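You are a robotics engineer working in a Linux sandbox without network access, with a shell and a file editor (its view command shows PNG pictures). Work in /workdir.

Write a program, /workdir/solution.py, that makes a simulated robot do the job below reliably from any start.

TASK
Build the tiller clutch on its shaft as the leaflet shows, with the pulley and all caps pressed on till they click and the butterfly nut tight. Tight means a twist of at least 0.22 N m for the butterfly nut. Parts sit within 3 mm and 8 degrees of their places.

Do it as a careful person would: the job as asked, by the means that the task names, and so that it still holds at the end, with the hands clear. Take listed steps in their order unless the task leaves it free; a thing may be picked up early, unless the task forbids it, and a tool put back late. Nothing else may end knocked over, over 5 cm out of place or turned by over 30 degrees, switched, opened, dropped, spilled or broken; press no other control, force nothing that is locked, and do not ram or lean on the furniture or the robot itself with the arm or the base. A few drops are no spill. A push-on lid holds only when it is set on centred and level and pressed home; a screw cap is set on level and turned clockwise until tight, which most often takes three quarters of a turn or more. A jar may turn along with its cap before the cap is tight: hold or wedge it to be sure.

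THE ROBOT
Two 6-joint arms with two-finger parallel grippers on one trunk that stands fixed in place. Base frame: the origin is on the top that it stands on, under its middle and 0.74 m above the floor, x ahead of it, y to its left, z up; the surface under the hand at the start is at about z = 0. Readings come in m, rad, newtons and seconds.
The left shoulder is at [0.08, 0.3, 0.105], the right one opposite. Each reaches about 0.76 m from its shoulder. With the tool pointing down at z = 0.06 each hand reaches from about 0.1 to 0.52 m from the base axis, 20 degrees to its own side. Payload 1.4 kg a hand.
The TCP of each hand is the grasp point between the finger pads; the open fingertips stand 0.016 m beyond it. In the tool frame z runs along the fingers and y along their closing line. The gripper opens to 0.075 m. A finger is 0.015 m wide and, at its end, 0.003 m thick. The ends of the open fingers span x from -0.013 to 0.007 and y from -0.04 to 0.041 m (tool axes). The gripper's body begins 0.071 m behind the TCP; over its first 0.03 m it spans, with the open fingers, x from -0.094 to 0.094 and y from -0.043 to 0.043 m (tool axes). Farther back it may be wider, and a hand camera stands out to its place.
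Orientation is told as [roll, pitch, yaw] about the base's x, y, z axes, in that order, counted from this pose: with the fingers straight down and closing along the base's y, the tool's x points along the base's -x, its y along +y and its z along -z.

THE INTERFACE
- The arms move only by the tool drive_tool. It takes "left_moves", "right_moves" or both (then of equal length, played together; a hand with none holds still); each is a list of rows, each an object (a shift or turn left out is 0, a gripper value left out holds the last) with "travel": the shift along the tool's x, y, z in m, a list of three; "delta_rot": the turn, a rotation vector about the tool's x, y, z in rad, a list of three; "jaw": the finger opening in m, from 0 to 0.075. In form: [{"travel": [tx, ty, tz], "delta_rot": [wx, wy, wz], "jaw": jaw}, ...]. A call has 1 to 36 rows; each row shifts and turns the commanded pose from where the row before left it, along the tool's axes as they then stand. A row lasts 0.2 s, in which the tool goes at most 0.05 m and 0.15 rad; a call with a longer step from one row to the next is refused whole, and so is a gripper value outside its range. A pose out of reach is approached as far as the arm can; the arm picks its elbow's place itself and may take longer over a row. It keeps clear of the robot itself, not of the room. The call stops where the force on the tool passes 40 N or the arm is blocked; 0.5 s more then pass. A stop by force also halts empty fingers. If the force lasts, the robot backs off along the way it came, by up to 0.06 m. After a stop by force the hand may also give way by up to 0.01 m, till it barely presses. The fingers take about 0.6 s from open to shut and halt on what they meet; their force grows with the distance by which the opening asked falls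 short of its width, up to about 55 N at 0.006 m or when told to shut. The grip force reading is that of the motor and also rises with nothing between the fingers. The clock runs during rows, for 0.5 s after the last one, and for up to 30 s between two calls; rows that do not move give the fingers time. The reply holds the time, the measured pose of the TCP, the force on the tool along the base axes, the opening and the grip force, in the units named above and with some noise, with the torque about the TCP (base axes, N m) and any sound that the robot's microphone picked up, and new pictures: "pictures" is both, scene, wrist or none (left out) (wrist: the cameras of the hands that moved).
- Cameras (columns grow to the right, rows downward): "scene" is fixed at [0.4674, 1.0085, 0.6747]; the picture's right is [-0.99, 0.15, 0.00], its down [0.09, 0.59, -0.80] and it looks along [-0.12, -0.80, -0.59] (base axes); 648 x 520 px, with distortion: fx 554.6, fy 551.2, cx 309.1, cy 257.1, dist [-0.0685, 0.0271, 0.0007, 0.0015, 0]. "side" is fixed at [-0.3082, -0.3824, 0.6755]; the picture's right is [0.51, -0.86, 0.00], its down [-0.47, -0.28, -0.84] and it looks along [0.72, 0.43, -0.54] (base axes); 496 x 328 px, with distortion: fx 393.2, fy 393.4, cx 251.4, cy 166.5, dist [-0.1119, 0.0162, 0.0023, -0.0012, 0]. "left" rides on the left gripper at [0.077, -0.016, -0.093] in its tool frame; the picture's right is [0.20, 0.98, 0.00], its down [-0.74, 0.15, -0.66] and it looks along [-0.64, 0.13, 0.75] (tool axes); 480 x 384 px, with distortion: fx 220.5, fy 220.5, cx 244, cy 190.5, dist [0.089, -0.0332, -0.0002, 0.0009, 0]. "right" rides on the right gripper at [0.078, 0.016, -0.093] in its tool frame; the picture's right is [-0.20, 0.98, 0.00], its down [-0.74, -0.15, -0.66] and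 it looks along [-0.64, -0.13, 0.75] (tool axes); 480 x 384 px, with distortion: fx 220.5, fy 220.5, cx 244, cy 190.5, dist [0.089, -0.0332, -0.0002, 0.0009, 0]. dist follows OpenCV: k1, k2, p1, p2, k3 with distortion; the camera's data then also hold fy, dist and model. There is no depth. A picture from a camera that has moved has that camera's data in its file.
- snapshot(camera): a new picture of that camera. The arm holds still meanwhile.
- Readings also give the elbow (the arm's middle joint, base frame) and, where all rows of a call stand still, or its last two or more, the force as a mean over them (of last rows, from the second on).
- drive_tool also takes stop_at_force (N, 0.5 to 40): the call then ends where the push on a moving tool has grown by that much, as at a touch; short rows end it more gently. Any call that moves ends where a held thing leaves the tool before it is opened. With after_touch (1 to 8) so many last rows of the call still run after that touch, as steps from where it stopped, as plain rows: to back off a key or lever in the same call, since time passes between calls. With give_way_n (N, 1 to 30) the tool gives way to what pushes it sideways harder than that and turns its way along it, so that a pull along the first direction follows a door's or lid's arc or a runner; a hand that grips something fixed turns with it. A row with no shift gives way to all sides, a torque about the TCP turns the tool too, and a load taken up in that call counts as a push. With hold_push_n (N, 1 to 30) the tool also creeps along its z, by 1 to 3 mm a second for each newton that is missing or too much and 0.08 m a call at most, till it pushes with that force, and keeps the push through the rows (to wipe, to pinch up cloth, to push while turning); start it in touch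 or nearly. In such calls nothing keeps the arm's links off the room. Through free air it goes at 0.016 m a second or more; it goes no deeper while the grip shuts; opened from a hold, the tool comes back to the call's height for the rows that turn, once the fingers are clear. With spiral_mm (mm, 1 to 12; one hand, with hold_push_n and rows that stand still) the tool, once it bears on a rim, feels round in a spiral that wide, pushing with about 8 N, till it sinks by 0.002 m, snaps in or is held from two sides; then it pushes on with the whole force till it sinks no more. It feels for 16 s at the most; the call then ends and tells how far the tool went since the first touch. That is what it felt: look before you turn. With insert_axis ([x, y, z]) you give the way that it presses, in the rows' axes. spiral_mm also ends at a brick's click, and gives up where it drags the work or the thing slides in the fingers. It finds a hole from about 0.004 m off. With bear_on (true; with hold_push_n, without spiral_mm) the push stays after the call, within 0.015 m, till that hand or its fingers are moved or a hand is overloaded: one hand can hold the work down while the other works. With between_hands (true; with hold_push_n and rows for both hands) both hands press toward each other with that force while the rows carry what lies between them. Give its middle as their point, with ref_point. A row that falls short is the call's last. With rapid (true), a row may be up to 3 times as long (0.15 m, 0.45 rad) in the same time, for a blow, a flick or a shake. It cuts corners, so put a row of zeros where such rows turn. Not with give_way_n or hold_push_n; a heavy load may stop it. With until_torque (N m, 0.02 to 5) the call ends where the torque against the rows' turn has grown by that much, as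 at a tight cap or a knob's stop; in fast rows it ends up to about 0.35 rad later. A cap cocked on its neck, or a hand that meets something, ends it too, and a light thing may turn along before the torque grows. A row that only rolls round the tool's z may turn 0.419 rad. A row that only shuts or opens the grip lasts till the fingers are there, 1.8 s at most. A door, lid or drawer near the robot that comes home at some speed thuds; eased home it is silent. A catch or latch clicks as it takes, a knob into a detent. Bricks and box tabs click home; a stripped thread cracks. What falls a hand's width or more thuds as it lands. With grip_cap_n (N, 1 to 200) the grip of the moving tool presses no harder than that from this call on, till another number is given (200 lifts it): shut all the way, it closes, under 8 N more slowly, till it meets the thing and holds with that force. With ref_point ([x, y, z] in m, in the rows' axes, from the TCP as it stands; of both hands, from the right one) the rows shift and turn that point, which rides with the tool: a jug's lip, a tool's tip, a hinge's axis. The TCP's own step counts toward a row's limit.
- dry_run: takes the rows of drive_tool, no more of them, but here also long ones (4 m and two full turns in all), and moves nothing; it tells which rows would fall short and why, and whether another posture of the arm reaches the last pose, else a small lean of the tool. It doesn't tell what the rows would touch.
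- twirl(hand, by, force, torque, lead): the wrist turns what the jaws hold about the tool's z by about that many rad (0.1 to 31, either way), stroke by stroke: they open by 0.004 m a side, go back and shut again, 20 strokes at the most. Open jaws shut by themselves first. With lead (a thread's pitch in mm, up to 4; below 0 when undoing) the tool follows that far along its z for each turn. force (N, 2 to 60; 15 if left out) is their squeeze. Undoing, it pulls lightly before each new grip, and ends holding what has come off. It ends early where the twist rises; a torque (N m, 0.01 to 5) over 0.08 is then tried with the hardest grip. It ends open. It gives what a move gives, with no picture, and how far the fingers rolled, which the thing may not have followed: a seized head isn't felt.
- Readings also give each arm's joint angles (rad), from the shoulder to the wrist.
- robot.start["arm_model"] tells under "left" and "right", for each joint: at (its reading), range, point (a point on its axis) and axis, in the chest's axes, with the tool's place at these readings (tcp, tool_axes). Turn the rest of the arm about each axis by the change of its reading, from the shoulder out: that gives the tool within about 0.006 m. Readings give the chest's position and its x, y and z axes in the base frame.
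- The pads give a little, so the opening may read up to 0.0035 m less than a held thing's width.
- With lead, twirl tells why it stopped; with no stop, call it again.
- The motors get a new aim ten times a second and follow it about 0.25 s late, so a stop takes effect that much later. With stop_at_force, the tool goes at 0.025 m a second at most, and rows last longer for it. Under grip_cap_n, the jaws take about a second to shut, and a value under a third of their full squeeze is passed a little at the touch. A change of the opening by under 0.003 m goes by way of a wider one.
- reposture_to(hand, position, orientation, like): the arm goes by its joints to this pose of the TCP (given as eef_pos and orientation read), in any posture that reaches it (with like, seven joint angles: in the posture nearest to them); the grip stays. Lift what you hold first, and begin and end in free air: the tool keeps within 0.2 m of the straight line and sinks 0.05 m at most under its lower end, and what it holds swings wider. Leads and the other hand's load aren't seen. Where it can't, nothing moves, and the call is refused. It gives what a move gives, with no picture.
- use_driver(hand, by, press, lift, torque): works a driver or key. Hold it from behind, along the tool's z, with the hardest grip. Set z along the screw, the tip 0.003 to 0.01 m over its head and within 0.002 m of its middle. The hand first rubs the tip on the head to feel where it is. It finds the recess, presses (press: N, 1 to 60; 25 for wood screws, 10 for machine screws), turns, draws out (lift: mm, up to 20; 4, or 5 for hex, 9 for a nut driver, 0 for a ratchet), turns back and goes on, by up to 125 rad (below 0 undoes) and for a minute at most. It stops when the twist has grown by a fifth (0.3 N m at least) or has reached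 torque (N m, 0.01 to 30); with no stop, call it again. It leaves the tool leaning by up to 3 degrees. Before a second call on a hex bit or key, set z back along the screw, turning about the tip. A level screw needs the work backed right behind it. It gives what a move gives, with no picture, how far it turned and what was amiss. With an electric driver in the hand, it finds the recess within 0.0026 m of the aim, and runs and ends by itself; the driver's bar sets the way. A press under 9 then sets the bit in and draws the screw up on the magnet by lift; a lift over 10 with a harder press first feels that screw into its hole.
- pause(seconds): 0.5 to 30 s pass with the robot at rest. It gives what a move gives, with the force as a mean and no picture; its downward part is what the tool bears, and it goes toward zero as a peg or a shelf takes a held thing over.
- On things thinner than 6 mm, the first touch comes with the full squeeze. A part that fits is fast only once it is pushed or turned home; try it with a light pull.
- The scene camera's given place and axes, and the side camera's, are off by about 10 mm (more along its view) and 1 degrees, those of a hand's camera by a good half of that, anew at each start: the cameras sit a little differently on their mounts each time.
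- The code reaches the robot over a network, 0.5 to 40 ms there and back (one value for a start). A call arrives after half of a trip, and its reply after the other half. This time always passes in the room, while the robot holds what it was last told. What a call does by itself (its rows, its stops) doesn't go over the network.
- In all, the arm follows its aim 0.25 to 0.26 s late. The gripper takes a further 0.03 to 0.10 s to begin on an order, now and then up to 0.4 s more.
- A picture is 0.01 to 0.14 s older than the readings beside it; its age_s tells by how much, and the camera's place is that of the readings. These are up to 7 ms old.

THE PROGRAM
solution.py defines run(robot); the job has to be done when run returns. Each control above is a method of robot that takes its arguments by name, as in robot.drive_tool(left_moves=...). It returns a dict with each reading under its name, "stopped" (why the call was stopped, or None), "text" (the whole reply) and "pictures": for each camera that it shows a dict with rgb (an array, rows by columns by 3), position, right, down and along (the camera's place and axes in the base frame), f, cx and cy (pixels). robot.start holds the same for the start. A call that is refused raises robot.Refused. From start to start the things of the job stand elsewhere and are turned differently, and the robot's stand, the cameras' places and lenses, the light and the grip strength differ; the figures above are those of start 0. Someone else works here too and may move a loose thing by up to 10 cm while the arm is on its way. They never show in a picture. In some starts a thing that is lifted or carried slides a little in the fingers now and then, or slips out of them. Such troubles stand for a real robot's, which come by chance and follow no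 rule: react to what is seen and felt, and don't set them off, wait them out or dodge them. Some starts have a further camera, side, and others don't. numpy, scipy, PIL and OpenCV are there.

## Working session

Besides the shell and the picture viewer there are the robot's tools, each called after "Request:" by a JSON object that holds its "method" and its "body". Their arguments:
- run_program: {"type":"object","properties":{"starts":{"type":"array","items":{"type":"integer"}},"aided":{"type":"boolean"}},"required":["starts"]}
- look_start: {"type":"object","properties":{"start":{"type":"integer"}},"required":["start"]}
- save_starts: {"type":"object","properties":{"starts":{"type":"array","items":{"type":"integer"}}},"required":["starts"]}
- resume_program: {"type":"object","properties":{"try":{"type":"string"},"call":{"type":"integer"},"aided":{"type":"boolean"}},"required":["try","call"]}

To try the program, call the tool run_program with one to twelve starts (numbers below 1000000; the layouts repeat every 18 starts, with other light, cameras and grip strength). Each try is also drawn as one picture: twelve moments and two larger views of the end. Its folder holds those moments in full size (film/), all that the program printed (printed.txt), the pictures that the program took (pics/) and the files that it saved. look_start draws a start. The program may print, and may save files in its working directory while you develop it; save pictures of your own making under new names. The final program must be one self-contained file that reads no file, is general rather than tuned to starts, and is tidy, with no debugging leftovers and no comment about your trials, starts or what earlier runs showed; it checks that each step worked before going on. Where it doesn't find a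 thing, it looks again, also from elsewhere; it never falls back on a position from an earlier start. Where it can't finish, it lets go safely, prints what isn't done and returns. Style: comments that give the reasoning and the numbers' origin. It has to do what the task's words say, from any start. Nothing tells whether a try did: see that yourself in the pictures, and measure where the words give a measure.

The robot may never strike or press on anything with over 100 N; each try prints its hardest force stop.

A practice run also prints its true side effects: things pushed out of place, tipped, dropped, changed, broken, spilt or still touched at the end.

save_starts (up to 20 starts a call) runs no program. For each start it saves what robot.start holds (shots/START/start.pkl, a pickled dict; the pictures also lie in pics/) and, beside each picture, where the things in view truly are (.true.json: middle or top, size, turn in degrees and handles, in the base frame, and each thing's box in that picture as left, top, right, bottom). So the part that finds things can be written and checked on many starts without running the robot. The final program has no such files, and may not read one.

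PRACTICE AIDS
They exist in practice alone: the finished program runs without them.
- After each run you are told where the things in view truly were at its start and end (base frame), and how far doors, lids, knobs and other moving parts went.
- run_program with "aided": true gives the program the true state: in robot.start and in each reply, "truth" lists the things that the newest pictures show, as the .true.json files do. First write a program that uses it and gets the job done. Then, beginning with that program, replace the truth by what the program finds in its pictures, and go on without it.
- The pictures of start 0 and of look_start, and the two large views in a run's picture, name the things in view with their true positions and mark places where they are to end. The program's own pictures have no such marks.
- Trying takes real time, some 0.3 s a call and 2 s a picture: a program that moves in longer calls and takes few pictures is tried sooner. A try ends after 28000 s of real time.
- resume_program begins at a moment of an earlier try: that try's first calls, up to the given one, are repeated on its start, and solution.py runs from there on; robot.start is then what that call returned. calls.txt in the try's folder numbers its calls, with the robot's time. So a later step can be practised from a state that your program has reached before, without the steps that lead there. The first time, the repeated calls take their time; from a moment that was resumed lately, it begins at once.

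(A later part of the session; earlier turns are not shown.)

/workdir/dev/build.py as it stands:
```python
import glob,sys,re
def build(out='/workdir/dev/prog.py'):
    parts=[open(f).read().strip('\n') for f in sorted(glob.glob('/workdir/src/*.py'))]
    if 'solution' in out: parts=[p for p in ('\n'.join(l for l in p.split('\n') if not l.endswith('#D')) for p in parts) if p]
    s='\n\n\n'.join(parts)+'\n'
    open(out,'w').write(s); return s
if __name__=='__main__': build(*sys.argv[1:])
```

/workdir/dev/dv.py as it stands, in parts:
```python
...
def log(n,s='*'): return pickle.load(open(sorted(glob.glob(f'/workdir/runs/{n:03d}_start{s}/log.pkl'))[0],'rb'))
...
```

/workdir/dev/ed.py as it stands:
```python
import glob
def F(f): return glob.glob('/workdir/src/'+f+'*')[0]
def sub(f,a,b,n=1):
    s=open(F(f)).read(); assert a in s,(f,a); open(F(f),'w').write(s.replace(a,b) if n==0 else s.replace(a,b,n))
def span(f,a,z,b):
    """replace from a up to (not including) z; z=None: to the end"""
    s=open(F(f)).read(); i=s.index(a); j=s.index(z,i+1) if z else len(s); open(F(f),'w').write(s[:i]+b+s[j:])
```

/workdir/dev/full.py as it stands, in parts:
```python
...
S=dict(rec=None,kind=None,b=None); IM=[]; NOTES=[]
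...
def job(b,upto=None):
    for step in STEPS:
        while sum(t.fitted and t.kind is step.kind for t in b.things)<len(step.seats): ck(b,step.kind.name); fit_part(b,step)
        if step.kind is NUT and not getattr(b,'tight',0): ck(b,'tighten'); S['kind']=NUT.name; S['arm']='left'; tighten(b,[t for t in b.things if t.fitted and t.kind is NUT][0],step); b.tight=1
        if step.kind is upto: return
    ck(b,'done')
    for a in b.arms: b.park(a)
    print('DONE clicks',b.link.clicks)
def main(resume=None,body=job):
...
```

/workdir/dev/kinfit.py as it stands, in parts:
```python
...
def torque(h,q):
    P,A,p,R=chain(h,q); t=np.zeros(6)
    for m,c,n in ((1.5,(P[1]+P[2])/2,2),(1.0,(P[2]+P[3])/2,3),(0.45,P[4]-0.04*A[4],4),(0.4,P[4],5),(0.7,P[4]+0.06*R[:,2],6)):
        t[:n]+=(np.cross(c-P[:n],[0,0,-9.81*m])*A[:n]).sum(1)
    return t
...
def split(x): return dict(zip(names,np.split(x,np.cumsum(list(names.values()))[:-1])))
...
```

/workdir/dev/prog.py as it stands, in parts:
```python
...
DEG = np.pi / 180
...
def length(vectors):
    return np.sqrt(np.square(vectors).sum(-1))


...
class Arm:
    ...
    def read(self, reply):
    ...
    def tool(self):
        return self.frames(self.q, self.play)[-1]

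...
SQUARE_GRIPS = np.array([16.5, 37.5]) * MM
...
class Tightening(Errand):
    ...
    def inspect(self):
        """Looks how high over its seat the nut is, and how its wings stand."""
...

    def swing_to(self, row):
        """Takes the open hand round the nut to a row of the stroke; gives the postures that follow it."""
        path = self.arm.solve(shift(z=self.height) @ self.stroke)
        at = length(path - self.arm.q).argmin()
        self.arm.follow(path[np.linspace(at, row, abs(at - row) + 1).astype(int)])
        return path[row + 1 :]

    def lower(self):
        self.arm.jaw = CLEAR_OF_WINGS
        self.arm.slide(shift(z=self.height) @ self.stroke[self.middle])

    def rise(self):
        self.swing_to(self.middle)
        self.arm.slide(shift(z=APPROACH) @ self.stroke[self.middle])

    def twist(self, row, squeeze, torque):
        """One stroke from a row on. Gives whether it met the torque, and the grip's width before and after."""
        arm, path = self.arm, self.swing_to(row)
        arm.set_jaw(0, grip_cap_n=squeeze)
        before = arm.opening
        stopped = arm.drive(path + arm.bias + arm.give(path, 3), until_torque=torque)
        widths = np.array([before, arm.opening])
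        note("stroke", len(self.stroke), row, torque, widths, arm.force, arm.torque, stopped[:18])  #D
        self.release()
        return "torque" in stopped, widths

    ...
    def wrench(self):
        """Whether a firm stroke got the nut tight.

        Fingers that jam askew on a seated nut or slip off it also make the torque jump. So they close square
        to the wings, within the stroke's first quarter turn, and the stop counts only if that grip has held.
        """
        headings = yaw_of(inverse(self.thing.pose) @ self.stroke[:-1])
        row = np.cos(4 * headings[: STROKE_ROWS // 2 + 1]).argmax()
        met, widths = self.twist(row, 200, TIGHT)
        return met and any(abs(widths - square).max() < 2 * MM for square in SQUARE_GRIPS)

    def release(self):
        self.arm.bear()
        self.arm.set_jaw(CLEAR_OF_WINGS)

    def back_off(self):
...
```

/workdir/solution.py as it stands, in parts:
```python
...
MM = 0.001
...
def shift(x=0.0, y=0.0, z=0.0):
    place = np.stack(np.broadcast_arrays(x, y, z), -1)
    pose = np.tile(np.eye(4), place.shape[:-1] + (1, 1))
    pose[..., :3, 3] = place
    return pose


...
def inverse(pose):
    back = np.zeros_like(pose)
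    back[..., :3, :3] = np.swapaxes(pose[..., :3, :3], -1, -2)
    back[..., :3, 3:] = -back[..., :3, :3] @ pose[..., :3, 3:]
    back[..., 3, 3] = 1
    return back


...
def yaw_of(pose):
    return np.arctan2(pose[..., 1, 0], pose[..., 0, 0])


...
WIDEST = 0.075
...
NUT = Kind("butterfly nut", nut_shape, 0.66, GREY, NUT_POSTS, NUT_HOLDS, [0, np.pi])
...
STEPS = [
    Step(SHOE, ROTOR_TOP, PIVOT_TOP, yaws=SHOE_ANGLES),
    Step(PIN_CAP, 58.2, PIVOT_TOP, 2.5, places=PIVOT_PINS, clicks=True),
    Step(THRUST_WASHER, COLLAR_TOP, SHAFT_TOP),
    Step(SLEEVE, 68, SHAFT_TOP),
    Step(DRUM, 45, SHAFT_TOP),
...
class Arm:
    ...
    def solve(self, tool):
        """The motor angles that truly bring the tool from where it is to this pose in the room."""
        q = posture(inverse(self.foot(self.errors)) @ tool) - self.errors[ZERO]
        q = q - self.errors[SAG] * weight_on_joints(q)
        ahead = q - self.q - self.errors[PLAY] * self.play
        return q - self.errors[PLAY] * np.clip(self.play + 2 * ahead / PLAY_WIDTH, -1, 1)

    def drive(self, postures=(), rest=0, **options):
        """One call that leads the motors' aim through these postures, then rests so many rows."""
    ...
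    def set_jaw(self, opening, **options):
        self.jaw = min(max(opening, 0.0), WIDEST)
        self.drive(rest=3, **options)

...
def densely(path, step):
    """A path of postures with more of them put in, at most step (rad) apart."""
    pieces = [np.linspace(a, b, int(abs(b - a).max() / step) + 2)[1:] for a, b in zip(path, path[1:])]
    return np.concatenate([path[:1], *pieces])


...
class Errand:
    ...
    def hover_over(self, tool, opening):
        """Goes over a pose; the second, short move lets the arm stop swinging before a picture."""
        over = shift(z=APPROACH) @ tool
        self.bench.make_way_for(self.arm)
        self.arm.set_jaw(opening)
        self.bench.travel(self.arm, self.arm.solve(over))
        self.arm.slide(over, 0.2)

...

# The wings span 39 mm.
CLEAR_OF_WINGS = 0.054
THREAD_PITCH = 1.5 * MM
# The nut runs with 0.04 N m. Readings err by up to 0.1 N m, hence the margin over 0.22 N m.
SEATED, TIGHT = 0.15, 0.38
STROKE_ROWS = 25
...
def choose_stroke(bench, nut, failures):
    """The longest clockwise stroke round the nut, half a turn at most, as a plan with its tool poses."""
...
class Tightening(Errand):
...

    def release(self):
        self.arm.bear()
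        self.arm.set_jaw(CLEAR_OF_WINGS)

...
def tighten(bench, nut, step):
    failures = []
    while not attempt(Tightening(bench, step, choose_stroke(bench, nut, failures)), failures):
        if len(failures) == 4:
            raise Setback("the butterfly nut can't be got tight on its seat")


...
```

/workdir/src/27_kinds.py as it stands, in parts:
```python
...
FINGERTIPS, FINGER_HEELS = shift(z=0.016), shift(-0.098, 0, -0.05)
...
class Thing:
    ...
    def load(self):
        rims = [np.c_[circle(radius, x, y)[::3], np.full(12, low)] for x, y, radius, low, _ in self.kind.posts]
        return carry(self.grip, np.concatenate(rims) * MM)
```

```bash
cd /workdir/dev; cat > e92.py <<'EOF'
from ed import *
sub('87','''    def swing_to(self, row):
        """Takes the open hand round the nut to a row of the stroke; gives the postures that follow it."""
        path = self.arm.solve(shift(z=self.height) @ self.stroke)''','''    def swing_to(self, row, lift=0.0):
        """Takes the open hand round the nut to a row of the stroke; gives the postures that follow it."""
        path = self.arm.solve(shift(z=self.height + lift) @ self.stroke)''')
sub('87','def twist(self, row, squeeze, torque):','def twist(self, row, squeeze, torque, lift=0.0):')
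sub('87','self.arm, self.swing_to(row)','self.arm, self.swing_to(row, lift)')
span('87','        Fingers that jam askew','    def release(self):','''        Fingers that jam askew on a seated nut or slip off it also make the torque jump. So they
        close square to the wings, and the stop counts only if that grip has held.
        """
        # Any quarter turn has a square grip. One on the hub is the steadier, and worth a later
        # start as long as 9 rows remain, since the fingers slip for 3 of them until they meet the wings.
        starts = self.stroke[:-1][: max(STROKE_ROWS // 2 + 1, len(self.stroke) - 9)]
        headings = yaw_of(inverse(self.thing.pose) @ starts)
        row = (np.cos(4 * headings) + 0.05 * np.cos(2 * headings)).argmax()
        met, widths = self.twist(row, 200, TIGHT, TIPS_OVER_HUB * (np.cos(2 * headings[row]) < 0))
        return met and any(abs(widths - square).max() < 2 * MM for square in SQUARE_GRIPS)

''')
sub('87','''# The wings span 39 mm.
CLEAR_OF_WINGS = 0.054
''','''# The wings span 39 mm, and do so 5 mm over where the fingers hold the hub.
CLEAR_OF_WINGS, TIPS_OVER_HUB = 0.054, 5 * MM
''')
EOF
python3 e92.py; python3 build.py; cat > probe.py <<'EOF'
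from full import *
import full
def nut_truth():
    return [t for t in S['rec'].log[-1]['truth'] if 'nut' in t['name']][0]
def probe(b,limit=.72,far=2.5):
    nut=[t for t in b.things if t.fitted and t.kind is NUT][0]; e=Tightening(b,STEPS[7],choose_stroke(b,nut,[])); a=e.arm
    S['kind']=NUT.name; S['arm']=a.side
    e.hover_over(e.stroke[e.middle],WIDEST); e.inspect(); e.lower()
    h=yaw_of(inverse(nut.pose)@e.stroke[:max(13,len(e.stroke)-9)]); row=(np.cos(4*h)-.05*np.cos(2*h)).argmax()
    path=e.swing_to(row,TIPS_OVER_HUB*(np.cos(2*h[row])<0)); y0=nut_truth()['yaw']; a.set_jaw(0,grip_cap_n=200); out=[]
    def tz(): return a.torque[2]+np.cross((a.tool-b.base)[:3,3],a.force)[2]
    def turned(): return -((nut_truth()['yaw']-y0+180)%360-180)
    w,t0=a.opening,turned(); P=densely(np.r_[[a.q],path],.035); top=0
    for k,q in enumerate(P):
        a.drive([q+a.bias],rest=2); top=max(top,tz())
        if not out or turned()!=out[-1][0]: out.append((turned(),tz()))
        if tz()>limit or turned()>far: break
    w2=a.opening; t1=turned(); e.release(); e.swing_to(row); fr=[]
    for q in P[1:7]: a.drive([q+a.bias],rest=2); fr.append(tz())
    print(f'PROBE grip {w*1000:.0f}>{w2*1000:.0f} closing turned {t0:.0f};',' '.join(f'{t:.0f}:{z:.2f}' for t,z in out[1:]),f'; top {top:.2f} at {t1:.0f} deg, friction {np.mean(fr[3:]):.2f}')
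    e.rise()
def again(b):
    S['kind']=NUT.name; S['arm']='left'; tighten(b,[t for t in b.things if t.fitted and t.kind is NUT][0],STEPS[7]); probe(b)
def whole(b):
    job(b,NUT); probe(b); job(b)
run140=full.main(('054_start140',418),again)
runall=full.main(None,whole)
EOF
echo "import sys; sys.path.insert(0,'/workdir/dev'); from probe import run140 as run" > ../solution.py; python3 -c "import probe"
```

```text
(no output)
```

Request:
{"method": "resume_program", "body": {"try": "054_start140", "call": 418, "aided": true}}

```text
start 140: the program ran to its end; ended at 872 s after 48 calls; force stops 0; side effects: none; picture: runs/061_start140/film.png
truly, at the start (base frame, m): clutch shoe middle [0.144, -0.162, 0.007], turned -103.0 degrees; clutch shoe middle [0.26, -0.089, 0.007], turned 140.0 degrees; clutch shoe middle [0.092, -0.058, 0.007], turned -59.0 degrees; thrust washer middle [0.327, 0.008, 0.023], turned -58.0 degrees; bearing sleeve middle [0.443, -0.512, 0.014], turned 131.0 degrees; clutch drum middle [0.508, -0.187, 0.025], turned -32.0 degrees; top washer middle [0.356, -0.04, 0.023], turned -58.0 degrees; pin cap middle [0.033, 0.06, 0.005], turned 126.0 degrees; pin cap middle [0.449, -0.034, 0.005], turned -132.0 degrees; pin cap middle [0.427, -0.059, 0.005], turned -50.0 degrees; belt pulley middle [0.241, -0.312, 0.009], turned -104.0 degrees; butterfly nut middle [0.539, -0.377, 0.011], turned -129.0 degrees; thread cap middle [0.599, -0.391, 0.007], turned 48.0 degrees; washer peg board middle [0.342, -0.016, 0.014], turned -58.0 degrees; clutch leaflet middle [0.646, -0.047, 0.133], turned -44.0 degrees
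truly, at the end (base frame, m): clutch drum middle [0.356, -0.208, 0.071], turned -19.0 degrees; top washer middle [0.357, -0.208, 0.098], turned -89.0 degrees; belt pulley middle [0.356, -0.208, 0.081], turned -56.0 degrees; butterfly nut middle [0.357, -0.209, 0.11], turned 119.0 degrees; thread cap middle [0.599, -0.391, 0.007], turned 48.0 degrees; washer peg board middle [0.341, -0.016, 0.014], turned -58.0 degrees; clutch leaflet middle [0.646, -0.047, 0.133], turned -44.0 degrees
PROBE grip 38>38 closing turned -0; 1:0.10 2:0.22 3:0.25 ; top 0.25 at 3 deg, friction 0.02
```

```bash
cd /workdir; cat runs/061_start140/trace.txt | cut -c1-220; cd dev; cat > t89.py <<'EOF'
from dv import *
import sys
L=log(int(sys.argv[1]),int(sys.argv[2])); lo=int(sys.argv[3]) if len(sys.argv)>3 else 0; hi=int(sys.argv[4]) if len(sys.argv)>4 else 1e9
for r in L:
    A=r.get('args',{}); m=[k[:-6] for k in A if k.endswith('_moves')]
    if not m or not lo<=r['n']<=hi: continue
    a=m[0]; T={t['name']:t for t in r.get('truth',[])}; g=lambda n:T.get(n,{}).get('yaw')
    print(r['n'],len(A[a+'_moves']),A.get('until_torque',''),A.get('grip_cap_n',''),round(r[a+'_opening']*1000,1),r[a+'_wrist_torque'][2],'nut',g('butterfly nut'),T.get('butterfly nut',{}).get('centre'),'w',g('top washer'),'d',g('clutch drum'),(r['stopped'] or '')[8:18],r.get('heard') or '')
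EOF
python3 t89.py 61 140
```

```text
  423 base [ 0.  -0.6 -0.1 -0.   0.  -0.2] 0.71 
  423 verify [  0.6   0.6  -0.7   0.7   0.7 171.6] 0.46 T[ 357 -209  110] y-139 t0
  427 stroke 22 0 0.15 [0.02 0.02] [ 1.3 -0.4  1.3] [ 0.04  0.02 -0.02] stopped in row 16  T[ 357 -209  110] y-169 t0
  433 base [-0.7 -1.   0.  -0.  -0.  -0.2] 0.63 
  433 verify [ -0.3  -0.5  -0.4  -0.2  -0.2 153.3] 0.38 T[ 357 -209  110] y-169 t0
  437 stroke 22 11 0.38 [0.02 0.02] [-0.2  0.4  0.9] [ 0.09 -0.11 -0.01] stopped in row 10  T[ 357 -209  110] y122 t0
  443 base [-0.6 -0.3 -0.2  0.   0.1 -0.1] 0.66 
  443 verify [  0.1   1.2  -0.6  -0.3   0.6 107.1] 0.56 T[ 357 -209  110] y122 t0
  448 base [-0.2 -0.5 -0.1 -0.   0.  -0.1] 0.71 
  448 verify [ 1.  -0.6 -0.5  0.2  0.5 -0.1] 0.51 T[ 357 -209  110] y122 t0
419 3   75.0 0.04 nut -139.0 [0.357, -0.209, 0.11] w -79.0 d -15.0  
420 1   75.0 0.0 nut -139.0 [0.357, -0.209, 0.11] w -79.0 d -15.0  
421 1   75.0 0.03 nut -139.0 [0.357, -0.209, 0.11] w -79.0 d -15.0  
422 3   75.0 0.01 nut -139.0 [0.357, -0.209, 0.11] w -79.0 d -15.0  
424 5   54.0 0.0 nut -139.0 [0.357, -0.209, 0.11] w -79.0 d -15.0  
425 15   54.0 -0.05 nut -139.0 [0.357, -0.209, 0.11] w -79.0 d -15.0  
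426 3  20 17.1 -0.04 nut -109.0 [0.357, -0.209, 0.111] w -79.0 d -15.0  
427 21 0.15  16.8 -0.02 nut -169.0 [0.357, -0.209, 0.11] w -82.0 d -16.0 in row 16  
428 3   16.8 -0.01 nut -169.0 [0.357, -0.209, 0.11] w -82.0 d -16.0  
429 3   54.0 0.02 nut -169.0 [0.357, -0.209, 0.11] w -82.0 d -16.0  
430 6   54.0 -0.04 nut -169.0 [0.357, -0.209, 0.11] w -82.0 d -16.0  
431 5   54.0 -0.01 nut -169.0 [0.357, -0.209, 0.11] w -82.0 d -16.0  
432 3   75.0 0.01 nut -169.0 [0.357, -0.209, 0.11] w -82.0 d -16.0  
434 5   54.0 0.04 nut -169.0 [0.357, -0.209, 0.11] w -82.0 d -16.0  
435 1   54.0 0.0 nut -169.0 [0.357, -0.209, 0.11] w -82.0 d -16.0  
436 3  200 16.8 0.05 nut -169.0 [0.357, -0.209, 0.11] w -82.0 d -16.0  
437 10 0.38  16.8 -0.01 nut 122.0 [0.357, -0.209, 0.11] w -87.0 d -18.0 in row 10  
438 3   16.8 0.03 nut 122.0 [0.357, -0.209, 0.11] w -87.0 d -18.0  
439 3   53.7 -0.02 nut 122.0 [0.357, -0.209, 0.11] w -87.0 d -18.0  
440 14   53.7 0.0 nut 122.0 [0.357, -0.209, 0.11] w -87.0 d -18.0  
441 5   53.7 -0.02 nut 122.0 [0.357, -0.209, 0.11] w -87.0 d -18.0  
442 3   74.7 0.01 nut 122.0 [0.357, -0.209, 0.11] w -87.0 d -18.0  
444 3   74.7 -0.04 nut 122.0 [0.357, -0.209, 0.11] w -87.0 d -18.0  
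445 1   74.7 0.01 nut 122.0 [0.357, -0.209, 0.11] w -87.0 d -18.0  
446 1   74.7 0.0 nut 122.0 [0.357, -0.209, 0.11] w -87.0 d -18.0  
447 3   74.7 -0.01 nut 122.0 [0.357, -0.209, 0.11] w -87.0 d -18.0  
449 5   53.7 0.05 nut 122.0 [0.357, -0.209, 0.11] w -87.0 d -18.0  
450 5   53.7 0.01 nut 122.0 [0.357, -0.209, 0.11] w -87.0 d -18.0  
451 3  200 38.4 -0.02 nut 122.0 [0.357, -0.209, 0.11] w -87.0 d -18.0  
452 3   38.4 -0.01 nut 122.0 [0.357, -0.209, 0.11] w -87.0 d -18.0  
453 3   38.4 0.1 nut 121.0 [0.357, -0.209, 0.11] w -87.0 d -18.0  
454 3   38.4 0.22 nut 120.0 [0.357, -0.209, 0.11] w -88.0 d -18.0  
455 3   38.4 0.25 nut 119.0 [0.357, -0.209, 0.11] w -89.0 d -19.0  
456 5   38.4 0.03 nut 119.0 [0.357, -0.209, 0.11] w -89.0 d -19.0  
457 3   54.6 -0.01 nut 119.0 [0.357, -0.209, 0.11] w -89.0 d -19.0  
458 2   54.6 -0.05 nut 119.0 [0.357, -0.209, 0.11] w -89.0 d -19.0  
459 3   54.6 0.01 nut 119.0 [0.357, -0.209, 0.11] w -89.0 d -19.0  
460 3   54.6 0.01 nut 119.0 [0.357, -0.209, 0.11] w -89.0 d -19.0  
461 3   54.6 -0.01 nut 119.0 [0.357, -0.209, 0.11] w -89.0 d -19.0  
462 3   54.6 0.03 nut 119.0 [0.357, -0.209, 0.11] w -89.0 d -19.0  
463 3   54.6 -0.01 nut 119.0 [0.357, -0.209, 0.11] w -89.0 d -19.0  
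464 3   54.6 0.05 nut 119.0 [0.357, -0.209, 0.11] w -89.0 d -19.0  
465 4   54.6 0.04 nut 119.0 [0.357, -0.209, 0.11] w -89.0 d -19.0  
466 5   54.6 0.05 nut 119.0 [0.357, -0.209, 0.11] w -89.0 d -19.0  
```

```bash
cd /workdir/dev; cat >> probe.py <<'EOF'
def curve(b,rounds=4,limit=.85):
    nut=[t for t in b.things if t.fitted and t.kind is NUT][0]; e=Tightening(b,STEPS[7],choose_stroke(b,nut,[])); a=e.arm
    S['kind']=NUT.name; S['arm']=a.side
    e.hover_over(e.stroke[e.middle],WIDEST); last=None; tot=0
    for _ in range(rounds):
        e.inspect(); e.lower()
        h=yaw_of(inverse(nut.pose)@e.stroke[:13]); row=(np.cos(4*h)).argmax()
        path=e.swing_to(row,TIPS_OVER_HUB*(np.cos(2*h[row])<0)); last=nut_truth()['yaw'] if last is None else last; a.set_jaw(0,grip_cap_n=200); out=[f'row {row} grip {a.opening*1000:.0f}']
        for q in path:
            a.drive([q+a.bias],rest=2); y=nut_truth()['yaw']; tot+=-((y-last+180)%360-180); last=y
            out.append(f"{tot:.0f}:{a.torque[2]:.2f}/{a.force[2]:.0f}"+(S['rec'].log[-1].get('heard') and '!'+str(S['rec'].log[-1]['heard']) or ''))
            if a.torque[2]>limit: break
        over=a.torque[2]>limit; print(*out); e.release(); e.rise()
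        if over: break
curve140=full.main(('054_start140',418),curve)
EOF
echo "import sys; sys.path.insert(0,'/workdir/dev'); from probe import curve140 as run" > ../solution.py; python3 -c "import probe"; cat > t90.py <<'EOF'
from dv import *
L=log(60,140)
for r in L[12::4]:
    if 'right_opening' in r: print(r['n'],r['right_opening'],r['right_wrist_torque'],r['right_contact_force'],[t['yaw'] for t in r.get('truth',[]) if 'nut' in t['name']])
EOF
python3 t90.py
```

```text
430 0.0168 [-0.1, -0.12, 0.11] [1.0, 0.4, 0.0] [-141.0]
434 0.0168 [-0.1, -0.05, 0.1] [0.0, 2.1, 0.5] [-147.0]
438 0.0168 [-0.17, -0.07, 0.13] [0.1, 1.4, 0.6] [-152.0]
442 0.0168 [-0.15, -0.03, 0.19] [1.5, 0.5, 1.1] [-158.0]
446 0.0168 [-0.17, -0.06, 0.29] [1.2, 0.8, -0.3] [-163.0]
450 0.0168 [-0.14, -0.03, 0.35] [0.8, 0.6, 1.1] [-166.0]
454 0.0165 [-0.08, -0.04, 0.27] [-0.6, -0.4, -0.7] [-167.0]
458 0.0165 [-0.09, -0.03, 0.22] [-0.1, -0.2, -0.2] [-168.0]
462 0.0165 [0.11, -0.04, 0.5] [-0.4, -0.3, -0.3] [-169.0]
466 0.0165 [-0.08, 0.08, 0.43] [0.7, -0.2, -0.8] [-170.0]
470 0.0165 [-0.07, 0.06, 0.47] [0.3, -1.1, -0.5] [-172.0]
474 0.0168 [0.02, 0.13, 0.52] [0.1, -2.0, -1.0] [-174.0]
478 0.0168 [0.23, 0.02, 0.2] [0.6, -1.8, -0.7] [-176.0]
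```

Request:
{"method": "resume_program", "body": {"try": "054_start140", "call": 418, "aided": true}}

```text
start 140: the program ran to its end; ended at 831 s after 24 calls; force stops 0; side effects: none; picture: runs/062_start140/film.png
truly, at the start (base frame, m): clutch shoe middle [0.144, -0.162, 0.007], turned -103.0 degrees; clutch shoe middle [0.26, -0.089, 0.007], turned 140.0 degrees; clutch shoe middle [0.092, -0.058, 0.007], turned -59.0 degrees; thrust washer middle [0.327, 0.008, 0.023], turned -58.0 degrees; bearing sleeve middle [0.443, -0.512, 0.014], turned 131.0 degrees; clutch drum middle [0.508, -0.187, 0.025], turned -32.0 degrees; top washer middle [0.356, -0.04, 0.023], turned -58.0 degrees; pin cap middle [0.033, 0.06, 0.005], turned 126.0 degrees; pin cap middle [0.449, -0.034, 0.005], turned -132.0 degrees; pin cap middle [0.427, -0.059, 0.005], turned -50.0 degrees; belt pulley middle [0.241, -0.312, 0.009], turned -104.0 degrees; butterfly nut middle [0.539, -0.377, 0.011], turned -129.0 degrees; thread cap middle [0.599, -0.391, 0.007], turned 48.0 degrees; washer peg board middle [0.342, -0.016, 0.014], turned -58.0 degrees; clutch leaflet middle [0.646, -0.047, 0.133], turned -44.0 degrees
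truly, at the end (base frame, m): clutch drum middle [0.356, -0.208, 0.071], turned -15.0 degrees; top washer middle [0.357, -0.208, 0.098], turned -79.0 degrees; belt pulley middle [0.356, -0.208, 0.081], turned -53.0 degrees; butterfly nut middle [0.357, -0.209, 0.11], turned 172.0 degrees; thread cap middle [0.599, -0.391, 0.007], turned 48.0 degrees; washer peg board middle [0.341, -0.016, 0.014], turned -58.0 degrees; clutch leaflet middle [0.646, -0.047, 0.133], turned -44.0 degrees
row 7 grip 17 5:0.08/-0 12:0.08/1 19:0.16/0 25:0.32/-1 28:0.35/0 28:0.28/-3 29:0.39/-2 31:0.48/-2 33:0.47/-2 37:0.62/-1 43:0.69/-2 49:0.88/-3
```

```bash
cd /workdir/dev; cat >> probe.py <<'EOF'
def again2(b):
    S['kind']=NUT.name; S['arm']='left'; tighten(b,[t for t in b.things if t.fitted and t.kind is NUT][0],STEPS[7]); print('after tighten',nut_truth()['yaw']); curve(b,3)
b140=full.main(('054_start140',418),again2)
EOF
echo "import sys; sys.path.insert(0,'/workdir/dev'); from probe import b140 as run" > ../solution.py; python3 -c "import probe"; cat > t90.py <<'EOF'
from dv import *
L=log(61,140)
for r in L:
    if r.get('n') in (436,437): print(r['text'][:900],'\n')
print([t for t in L[-1]['truth'] if 'nut' in t['name']])
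EOF
python3 t90.py
```

```text
clock: 832.4
left_eef_pos: [0.2106, 0.4036, 0.3081]
left_orientation: [-0.014, -0.75, 0.611]
left_contact_force: [-0.2, -0.1, -0.4]
left_mean force: [-0.1, 0.16, 0.13]
left_wrist_torque: [0.01, -0.01, 0.01]
left_opening: 0.0216
left_grip_force: 0.0
left_joint angles: [-0.621, -0.56, 0.0, 1.548, 1.403, 1.55, -0.009]
left_elbow: [-0.0381, 0.23, 0.3289]
right_eef_pos: [0.3547, -0.2123, 0.1163]
right_orientation: [-0.031, -0.361, 0.283]
right_contact_force: [0.7, -0.3, 1.1]
right_mean force: [1.51, 0.06, 0.38]
right_wrist_torque: [0.1, 0.1, 0.05]
right_opening: 0.0168
right_grip_force: 54.3
right_joint angles: [0.307, -0.031, 0.0, 1.89, 0.92, 1.611, 0.023]
right_elbow: [0.0712, -0.2961, 0.369]
right joints allow a turn about the tool's z of: [2.094, -2.094]
chest position: [-0.0001, 0.0002, 0.1049]
chest axes: [[1.0, 0.0, 0.0], [0.0, 1.0, 0.0], [0.0, 0.0, 1.0]] 

clock: 836.9
left_eef_pos: [0.2106, 0.4036, 0.3081]
left_orientation: [-0.014, -0.75, 0.611]
left_contact_force: [0.2, -0.4, 0.1]
left_wrist_torque: [0.03, 0.0, -0.02]
left_opening: 0.0216
left_grip_force: 0.1
left_joint angles: [-0.621, -0.56, 0.0, 1.548, 1.403, 1.55, -0.009]
left_elbow: [-0.0381, 0.23, 0.3289]
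right_eef_pos: [0.356, -0.2085, 0.1183]
right_orientation: [-0.059, -0.412, -0.918]
right_contact_force: [-0.2, 0.4, 0.9]
right_wrist_torque: [0.09, -0.11, -0.01]
right_opening: 0.0168
right_grip_force: 54.2
right_joint angles: [0.389, 0.134, 0.0, 1.696, 1.26, 1.984, 1.309]
right_elbow: [0.111, -0.2789, 0.367]
right joints allow a turn about the tool's z of: [0.698, -3.491]
chest position: [-0.0001, 0.0002, 0.1049]
chest axes: [[1.0, 0.0, 0.0], [0.0, 1.0, 0.0], [0.0, 0.0, 1.0]]
stopped in row 10 (right hand): the torque grew by the amount asked; the commanded pose is now the meas 

[{'name': 'butterfly nut', 'centre': [0.357, -0.209, 0.11], 'size': [0.04, 0.018, 0.021], 'yaw': 119.0, 'tilt': 0, 'foot_top_z': [0.1, 0.121]}]
```

Request:
{"method": "resume_program", "body": {"try": "054_start140", "call": 418, "aided": true}}

```text
start 140: the program ran to its end; ended at 926 s after 87 calls; force stops 0; side effects: none; picture: runs/063_start140/film.png
truly, at the start (base frame, m): clutch shoe middle [0.144, -0.162, 0.007], turned -103.0 degrees; clutch shoe middle [0.26, -0.089, 0.007], turned 140.0 degrees; clutch shoe middle [0.092, -0.058, 0.007], turned -59.0 degrees; thrust washer middle [0.327, 0.008, 0.023], turned -58.0 degrees; bearing sleeve middle [0.443, -0.512, 0.014], turned 131.0 degrees; clutch drum middle [0.508, -0.187, 0.025], turned -32.0 degrees; top washer middle [0.356, -0.04, 0.023], turned -58.0 degrees; pin cap middle [0.033, 0.06, 0.005], turned 126.0 degrees; pin cap middle [0.449, -0.034, 0.005], turned -132.0 degrees; pin cap middle [0.427, -0.059, 0.005], turned -50.0 degrees; belt pulley middle [0.241, -0.312, 0.009], turned -104.0 degrees; butterfly nut middle [0.539, -0.377, 0.011], turned -129.0 degrees; thread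 cap middle [0.599, -0.391, 0.007], turned 48.0 degrees; washer peg board middle [0.342, -0.016, 0.014], turned -58.0 degrees; clutch leaflet middle [0.646, -0.047, 0.133], turned -44.0 degrees
truly, at the end (base frame, m): clutch drum middle [0.357, -0.208, 0.071], turned -24.0 degrees; top washer middle [0.357, -0.208, 0.098], turned -106.0 degrees; belt pulley middle [0.357, -0.208, 0.081], turned -62.0 degrees; butterfly nut middle [0.357, -0.209, 0.11], turned 73.0 degrees; thread cap middle [0.599, -0.391, 0.007], turned 48.0 degrees; washer peg board middle [0.341, -0.016, 0.014], turned -58.0 degrees; clutch leaflet middle [0.646, -0.047, 0.133], turned -44.0 degrees
after tighten 116.0
row 12 grip 38 1:0.25/1 -11:-0.13/1 -12:-0.08/1 -27:-0.05/1 -27:0.06/0 -33:0.10/0 -26:0.23/1 -21:0.37/0 -16:0.48/1 -11:0.53/-1
row 8 grip 38 -5:0.25/-0 2:0.34/1 9:0.38/-0 15:0.44/-0 22:0.54/0 29:0.60/-1 35:0.69/-0 40:0.82/-0 42:0.77/-1 43:0.79/-0 43:0.52/1 40:-0.14/0 39:-0.05/-0 39:-0.32/0
row 1 grip 16 38:0.42/1 38:0.42/1 39:0.27/0 39:0.29/0 39:0.49/0 40:0.46/-1 41:0.69/-0 43:1.40/0
```

```bash
cd /workdir/dev; python3 t89.py 63 140 424 480 | cut -c1-90 | awk 'NR<5 || (NR>10 && NR<14) || (NR>23 && NR<37)'; cat > t90.py <<'EOF'
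from dv import *
for r in log(62,140)[8:21]:
    if 'right_opening' in r: print(r['n'],r['right_opening'],r['right_eef_pos'],round(r['right_orientation'][2]/DEG),r['right_wrist_torque'],[t['yaw'] for t in r.get('truth',[]) if 'nut' in t['name']])
EOF
python3 t90.py; ls -d ../runs/*/ | while read d; do [ -f $d/trace.txt ] && grep -aq "stroke.*T\[" $d/trace.txt && { echo $d; grep -a " stroke " $d/trace.txt | tail -3 | sed 's/\[[^]]*\] \[[^]]*\]//; s/(.*amoun[t ]*//' | cut -c1-90; }; done 2>/dev/null | tail -50
```

```text
424 5   54.0 -0.02 nut -139.0 [0.357, -0.209, 0.11] w -79.0 d -15.0  
425 15   54.0 -0.01 nut -139.0 [0.357, -0.209, 0.11] w -79.0 d -15.0  
426 3  20 17.1 -0.03 nut -113.0 [0.357, -0.209, 0.111] w -79.0 d -15.0  
427 21 0.15  16.8 -0.06 nut 179.0 [0.357, -0.209, 0.11] w -81.0 d -16.0 in row 12  
435 4   53.7 0.01 nut 179.0 [0.357, -0.209, 0.11] w -81.0 d -16.0  
436 3  200 16.5 0.08 nut 178.0 [0.357, -0.209, 0.11] w -81.0 d -16.0  
437 9 0.38  16.5 0.02 nut 116.0 [0.357, -0.209, 0.11] w -85.0 d -17.0 in row 9 ( 
450 4   53.7 0.02 nut 116.0 [0.357, -0.209, 0.11] w -85.0 d -17.0  
451 3  200 37.5 -0.06 nut 116.0 [0.357, -0.209, 0.11] w -85.0 d -17.0  
452 3   36.6 0.25 nut 115.0 [0.357, -0.209, 0.11] w -86.0 d -17.0  
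453 3   23.4 -0.13 nut 127.0 [0.357, -0.209, 0.11] w -85.0 d -17.0  
454 3   21.6 -0.08 nut 128.0 [0.357, -0.209, 0.11] w -84.0 d -17.0  
455 3   15.3 -0.05 nut 143.0 [0.357, -0.209, 0.11] w -84.0 d -17.0  
456 3   12.0 0.06 nut 143.0 [0.357, -0.209, 0.11] w -84.0 d -17.0  
457 3   6.0 0.1 nut 149.0 [0.357, -0.209, 0.11] w -84.0 d -17.0  
458 3   3.0 0.23 nut 142.0 [0.357, -0.209, 0.11] w -85.0 d -17.0  
459 3   3.0 0.37 nut 137.0 [0.357, -0.209, 0.11] w -86.0 d -17.0  
460 3   3.0 0.48 nut 132.0 [0.357, -0.209, 0.11] w -87.0 d -18.0  
461 3   3.3 0.53 nut 127.0 [0.357, -0.209, 0.11] w -88.0 d -18.0  
462 6   3.0 0.23 nut 126.0 [0.357, -0.209, 0.11] w -89.0 d -19.0  
426 0.0168 [0.3562, -0.214, 0.115] 43 [-0.04, -0.04, -0.03] [-139.0]
427 0.0168 [0.3559, -0.2138, 0.1151] 38 [-0.09, -0.13, 0.08] [-144.0]
428 0.0168 [0.3556, -0.2138, 0.1152] 31 [0.01, 0.09, 0.08] [-151.0]
429 0.0168 [0.3553, -0.2135, 0.1152] 25 [-0.16, -0.03, 0.16] [-158.0]
430 0.0168 [0.355, -0.2129, 0.1151] 18 [-0.1, -0.02, 0.32] [-164.0]
431 0.0168 [0.3547, -0.2122, 0.1154] 12 [0.02, 0.01, 0.35] [-167.0]
432 0.0165 [0.3542, -0.2118, 0.1156] 3 [0.01, -0.02, 0.28] [-167.0]
433 0.0165 [0.355, -0.2115, 0.1157] -3 [0.07, -0.08, 0.39] [-168.0]
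434 0.0165 [0.3546, -0.211, 0.1161] -9 [-0.08, 0.07, 0.48] [-170.0]
435 0.0168 [0.3543, -0.2105, 0.1162] -16 [-0.06, 0.09, 0.47] [-172.0]
436 0.0168 [0.3543, -0.21, 0.1163] -22 [0.23, 0.22, 0.62] [-176.0]
437 0.0168 [0.3546, -0.2089, 0.1166] -29 [0.25, 0.24, 0.69] [178.0]
438 0.0171 [0.3548, -0.2085, 0.1169] -36 [0.38, 0.08, 0.88] [172.0]
../runs/042_start82/
  498 stroke 26 0.017   T[ 355 -200  110] y134 t0
  503 stroke 26 0.017  stopped in row 3 T[ 355 -200  110] y119 t0
  508 stroke 26 0.0266  stopped in row 2 T[ 355 -200  110] y119 t0
../runs/042_start85/
  439 stroke 26 0.0169   T[355 200 111] y-92 t0
  444 stroke 26 0.0169  stopped in row 24 T[355 200 110] y104 t0
  449 stroke 26 0.0166  stopped in row 9 T[355 200 110] y42 t0
../runs/042_start89/
  421 stroke 22 0.0168   T[400  55 111] y-92 t0
  426 stroke 22 0.017  stopped in row 15 T[400  55 110] y145 t0
  431 stroke 22 0.0374  stopped in row 9 T[400  55 110] y94 t0
../runs/045_start86/
  822 stroke 22 0.0172   T[ 357 -209  111] y-29 t0
  827 stroke 22 0.0174  stopped in row 14 T[ 357 -209  110] y-157 t0
  832 stroke 22 0.0165  stopped in row 13 T[ 357 -209  110] y175 t0
../runs/045_start88/
  460 stroke 21 0.0173   T[ 392 -173  110] y-23 t0
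  465 stroke 21 0.0335  stopped in row 6 T[ 392 -173  110] y-61 t0
  470 stroke 21 0.0166  stopped in row 4 T[ 392 -173  110] y-89 t0
../runs/047_start108/
  663 stroke 24 0.017   T[392 173 111] y99 t0
  668 stroke 24 0.017  stopped in row 23 T[392 173 110] y-73 t0
  673 stroke 24 0.0166  stopped in row 5 T[392 173 110] y-126 t0
../runs/048_start5/
  3589 stroke 22 0.0171   T[ 355 -200  109] y-30 t0
  3594 stroke 22 0.0171  stopped in row 11 T[ 355 -200  108] y-127 t0
  3599 stroke 22 0.0168  stopped in row 6 T[ 355 -200  108] y-152 t0
../runs/051_start115/
  415 stroke 23 0.017   T[ 392 -173  111] y151 t0
  420 stroke 23 0.017  stopped in row 15 T[ 392 -173  110] y26 t0
  425 stroke 23 0.0377  stopped in row 8 T[ 392 -173  110] y-24 t0
../runs/051_start119/
  401 stroke 20 0.0168   T[305  50 111] y89 t0
  406 stroke 20 0.0168  stopped in row 10 T[305  50 110] y-13 t0
  411 stroke 20 0.0168  stopped in row 8 T[305  50 110] y-50 t0
../runs/051_start120/
  410 stroke 21 0.017   T[400  55 111] y95 t0
  415 stroke 21 0.0173  stopped in row 8 T[400  55 110] y9 t0
  420 stroke 21 0.0163  stopped in row 7 T[400  55 110] y-23 t0
../runs/051_start123/
  637 stroke 19 0.0168   T[450   5 111] y97 t0
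  642 stroke 19 0.033  stopped in row 15 T[450   5 110] y-4 t0
  647 stroke 19 0.0164  stopped in row 13 T[450   5 110] y-74 t0
../runs/061_start140/
  427 stroke 22 0 0.15  [ 0.04  0.02 -0.02] stopped in row 16  T[ 357 -209  110] y-169 t0
  437 stroke 22 11 0.38  [ 0.09 -0.11 -0.01] stopped in row 10  T[ 357 -209  110] y122 t0
../runs/063_start140/
  427 stroke 22 0 0.15  [ 0.05  0.02 -0.06] stopped in row 12  T[ 357 -209  110] y179 t0
  437 stroke 22 12 0.38  [0.   0.01 0.02] stopped in row 9 ( T[ 357 -209  110] y116 t0
```

```bash
cd /workdir/dev; grep -n -i "TOP_WASHER\|^NUT\|^SLEEVE" ../src/27_kinds.py ../src/28_steps.py | cut -c1-200; grep -n "FINGER_FRONT =\|FINGERTIPS =" -B2 ../src/*.py | cut -c1-200; grep -n "def finger_corners" -B8 -A12 ../src/25_parts.py | cut -c1-160; cat > t91.py <<'EOF'
from dv import *
import glob
for r0,s in ((54,136),(54,147),(42,82),(54,139),(53,129),(54,140),(54,141)):
    L=log(r0,s); I=[i for i,r in enumerate(L) if 'until_torque' in r.get('args',{})]
    d=f'/workdir/runs/{r0:03d}_start{s}/'; n=[int(l.split()[2]) for l in open(d+'trace.txt') if l.startswith('==') and 'thread cap' in l][0]
    try: b=pickle.load(open(d+f'ck{n}.pkl','rb'))
    except Exception as e: print(s,e); continue
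    side=[k[:-6] for k in L[I[0]]['args'] if k.endswith('_moves')][0]; a=[x for x in b.arms if x.side==side][0]; out=[]
    for i in I[-4:]:
        for j in (i-2,i-1,i):
            a.read(L[j]); p=((a.tool@FINGERTIPS)-b.base)[:3,3]/MM; out.append(f'{p[2]:.1f}'+(f'/{a.opening*1000:.0f}' if j>i-2 else f'({length(p[:2]):.0f})'))
        out.append('|')
    print(s,*out)
EOF
python3 t91.py
```

```text
../src/27_kinds.py:88:NUT_POSTS = [(0, 0, 9, 0, 12)] + [(x, 0, 3, 3, 22) for x in (-17, -12, 12, 17)]
../src/27_kinds.py:89:NUT_HOLDS = [Hold(18, 3, (-18, 0, 18)), Hold(39.3, 7, 90)]
../src/27_kinds.py:97:SLEEVE = Kind("bearing sleeve", sleeve_shape, 0.72, YELLOW, [(0, 0, 10, 0, 28)], [Hold(20, 13)])
../src/27_kinds.py:100:TOP_WASHER = Kind("top washer", top_washer_shape, 0.7, GREY, [(0, 0, 14, 0, 3)], [Hold(27, -2.5)])
../src/27_kinds.py:101:NUT = Kind("butterfly nut", nut_shape, 0.66, GREY, NUT_POSTS, NUT_HOLDS, [0, np.pi])
../src/27_kinds.py:127:    Fallen(TOP_WASHER, 0, 1.5, 0.75, [Hold(27, -1)], ROUND),
../src/28_steps.py:23:    Step(TOP_WASHER, 96.3, SHAFT_TOP),
../src/25_parts.py-110-# Its cross sections from the tip to the root: z, the x of its back, and its thickness.
../src/25_parts.py-111-FINGER_SECTIONS = np.array([[16, -6.3, 3], [-10, -29.5, 7.4], [-28, -46, 15], [-42, -66, 21], [-52, -94, 26]])
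../src/25_parts.py:112:FINGER_FRONT = 5.8
113-
114-
115-def finger_shape(opening, eye):
116-    ends = FINGER_EDGES + [0, opening / MM / 2, 0]
117-    mirrored = ends * [1, -1, 1]
118-    return strokes(np.r_[ends[:, 1], mirrored[:, 0]], np.r_[ends[:, 0], mirrored[:, 1]], DARKER, 1.2)
119-
120-
121:def finger_corners(opening, z=FINGER_SECTIONS[:, 0]):
122-    """The corners of both fingers' cross sections at these z, in metres: finger, section, corner."""
123-    back, thick = (np.interp(-np.asarray(z), -FINGER_SECTIONS[:, 0], FINGER_SECTIONS[:, i]) for i in (1, 2))
124-    half = opening / MM / 2
125-    corners = [np.broadcast_arrays(x, y, z) for x in (FINGER_FRONT, back) for y in (half, half + thick)]
126-    finger = np.transpose(corners, (2, 0, 1)) * MM
127-    return np.array([finger, finger * [1, -1, 1]])
128-
129-
130-# The leaflet's frame lies under its middle with y toward its back; the sheet leans that way.
131-SHEET = shift(0, -0.095, 0.003) @ turn(X, 62 * DEG)
132-SHEET_HEIGHT = 297
133-
136 105.6(2) 105.5/17 104.2/17 | 104.9(2) 104.3/17 103.2/17 | 103.3(2) 103.5/17 102.6/17 | 100.7(4) 101.6/24 101.4/23 |
147 103.2(2) 103.1/17 102.2/17 | 102.5(0) 102.4/17 101.3/17 | 102.8(2) 102.1/17 101.5/17 | 98.0(5) 98.2/26 97.9/26 |
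82 104.9(1) 104.7/17 103.4/17 | 103.1(1) 102.9/17 101.6/17 | 103.5(2) 103.5/17 103.4/17 | 95.7(4) 95.8/27 95.8/27 |
139 102.5(2) 101.9/39 99.9/39 | 100.6(2) 100.6/39 98.7/38 | 99.6(3) 100.0/39 100.0/39 | 104.2(1) 103.8/38 103.4/38 |
129 104.7(1) 105.1/17 103.7/17 | 104.1(3) 104.0/17 102.4/17 | 102.9(1) 102.5/17 101.9/17 | 102.7(4) 102.6/16 102.1/16 |
140 106.8(5) 107.0/17 105.9/17 | 105.0(2) 105.1/17 104.3/17 | 104.5(0) 104.8/17 104.0/17 | 105.2(2) 105.4/22 104.9/3 |
141 107.5(4) 107.8/38 107.0/37 | 107.1(4) 107.9/17 107.1/17 | 107.4(3) 108.6/17 107.8/17 | 106.6(5) 107.0/16 106.4/16 |
```

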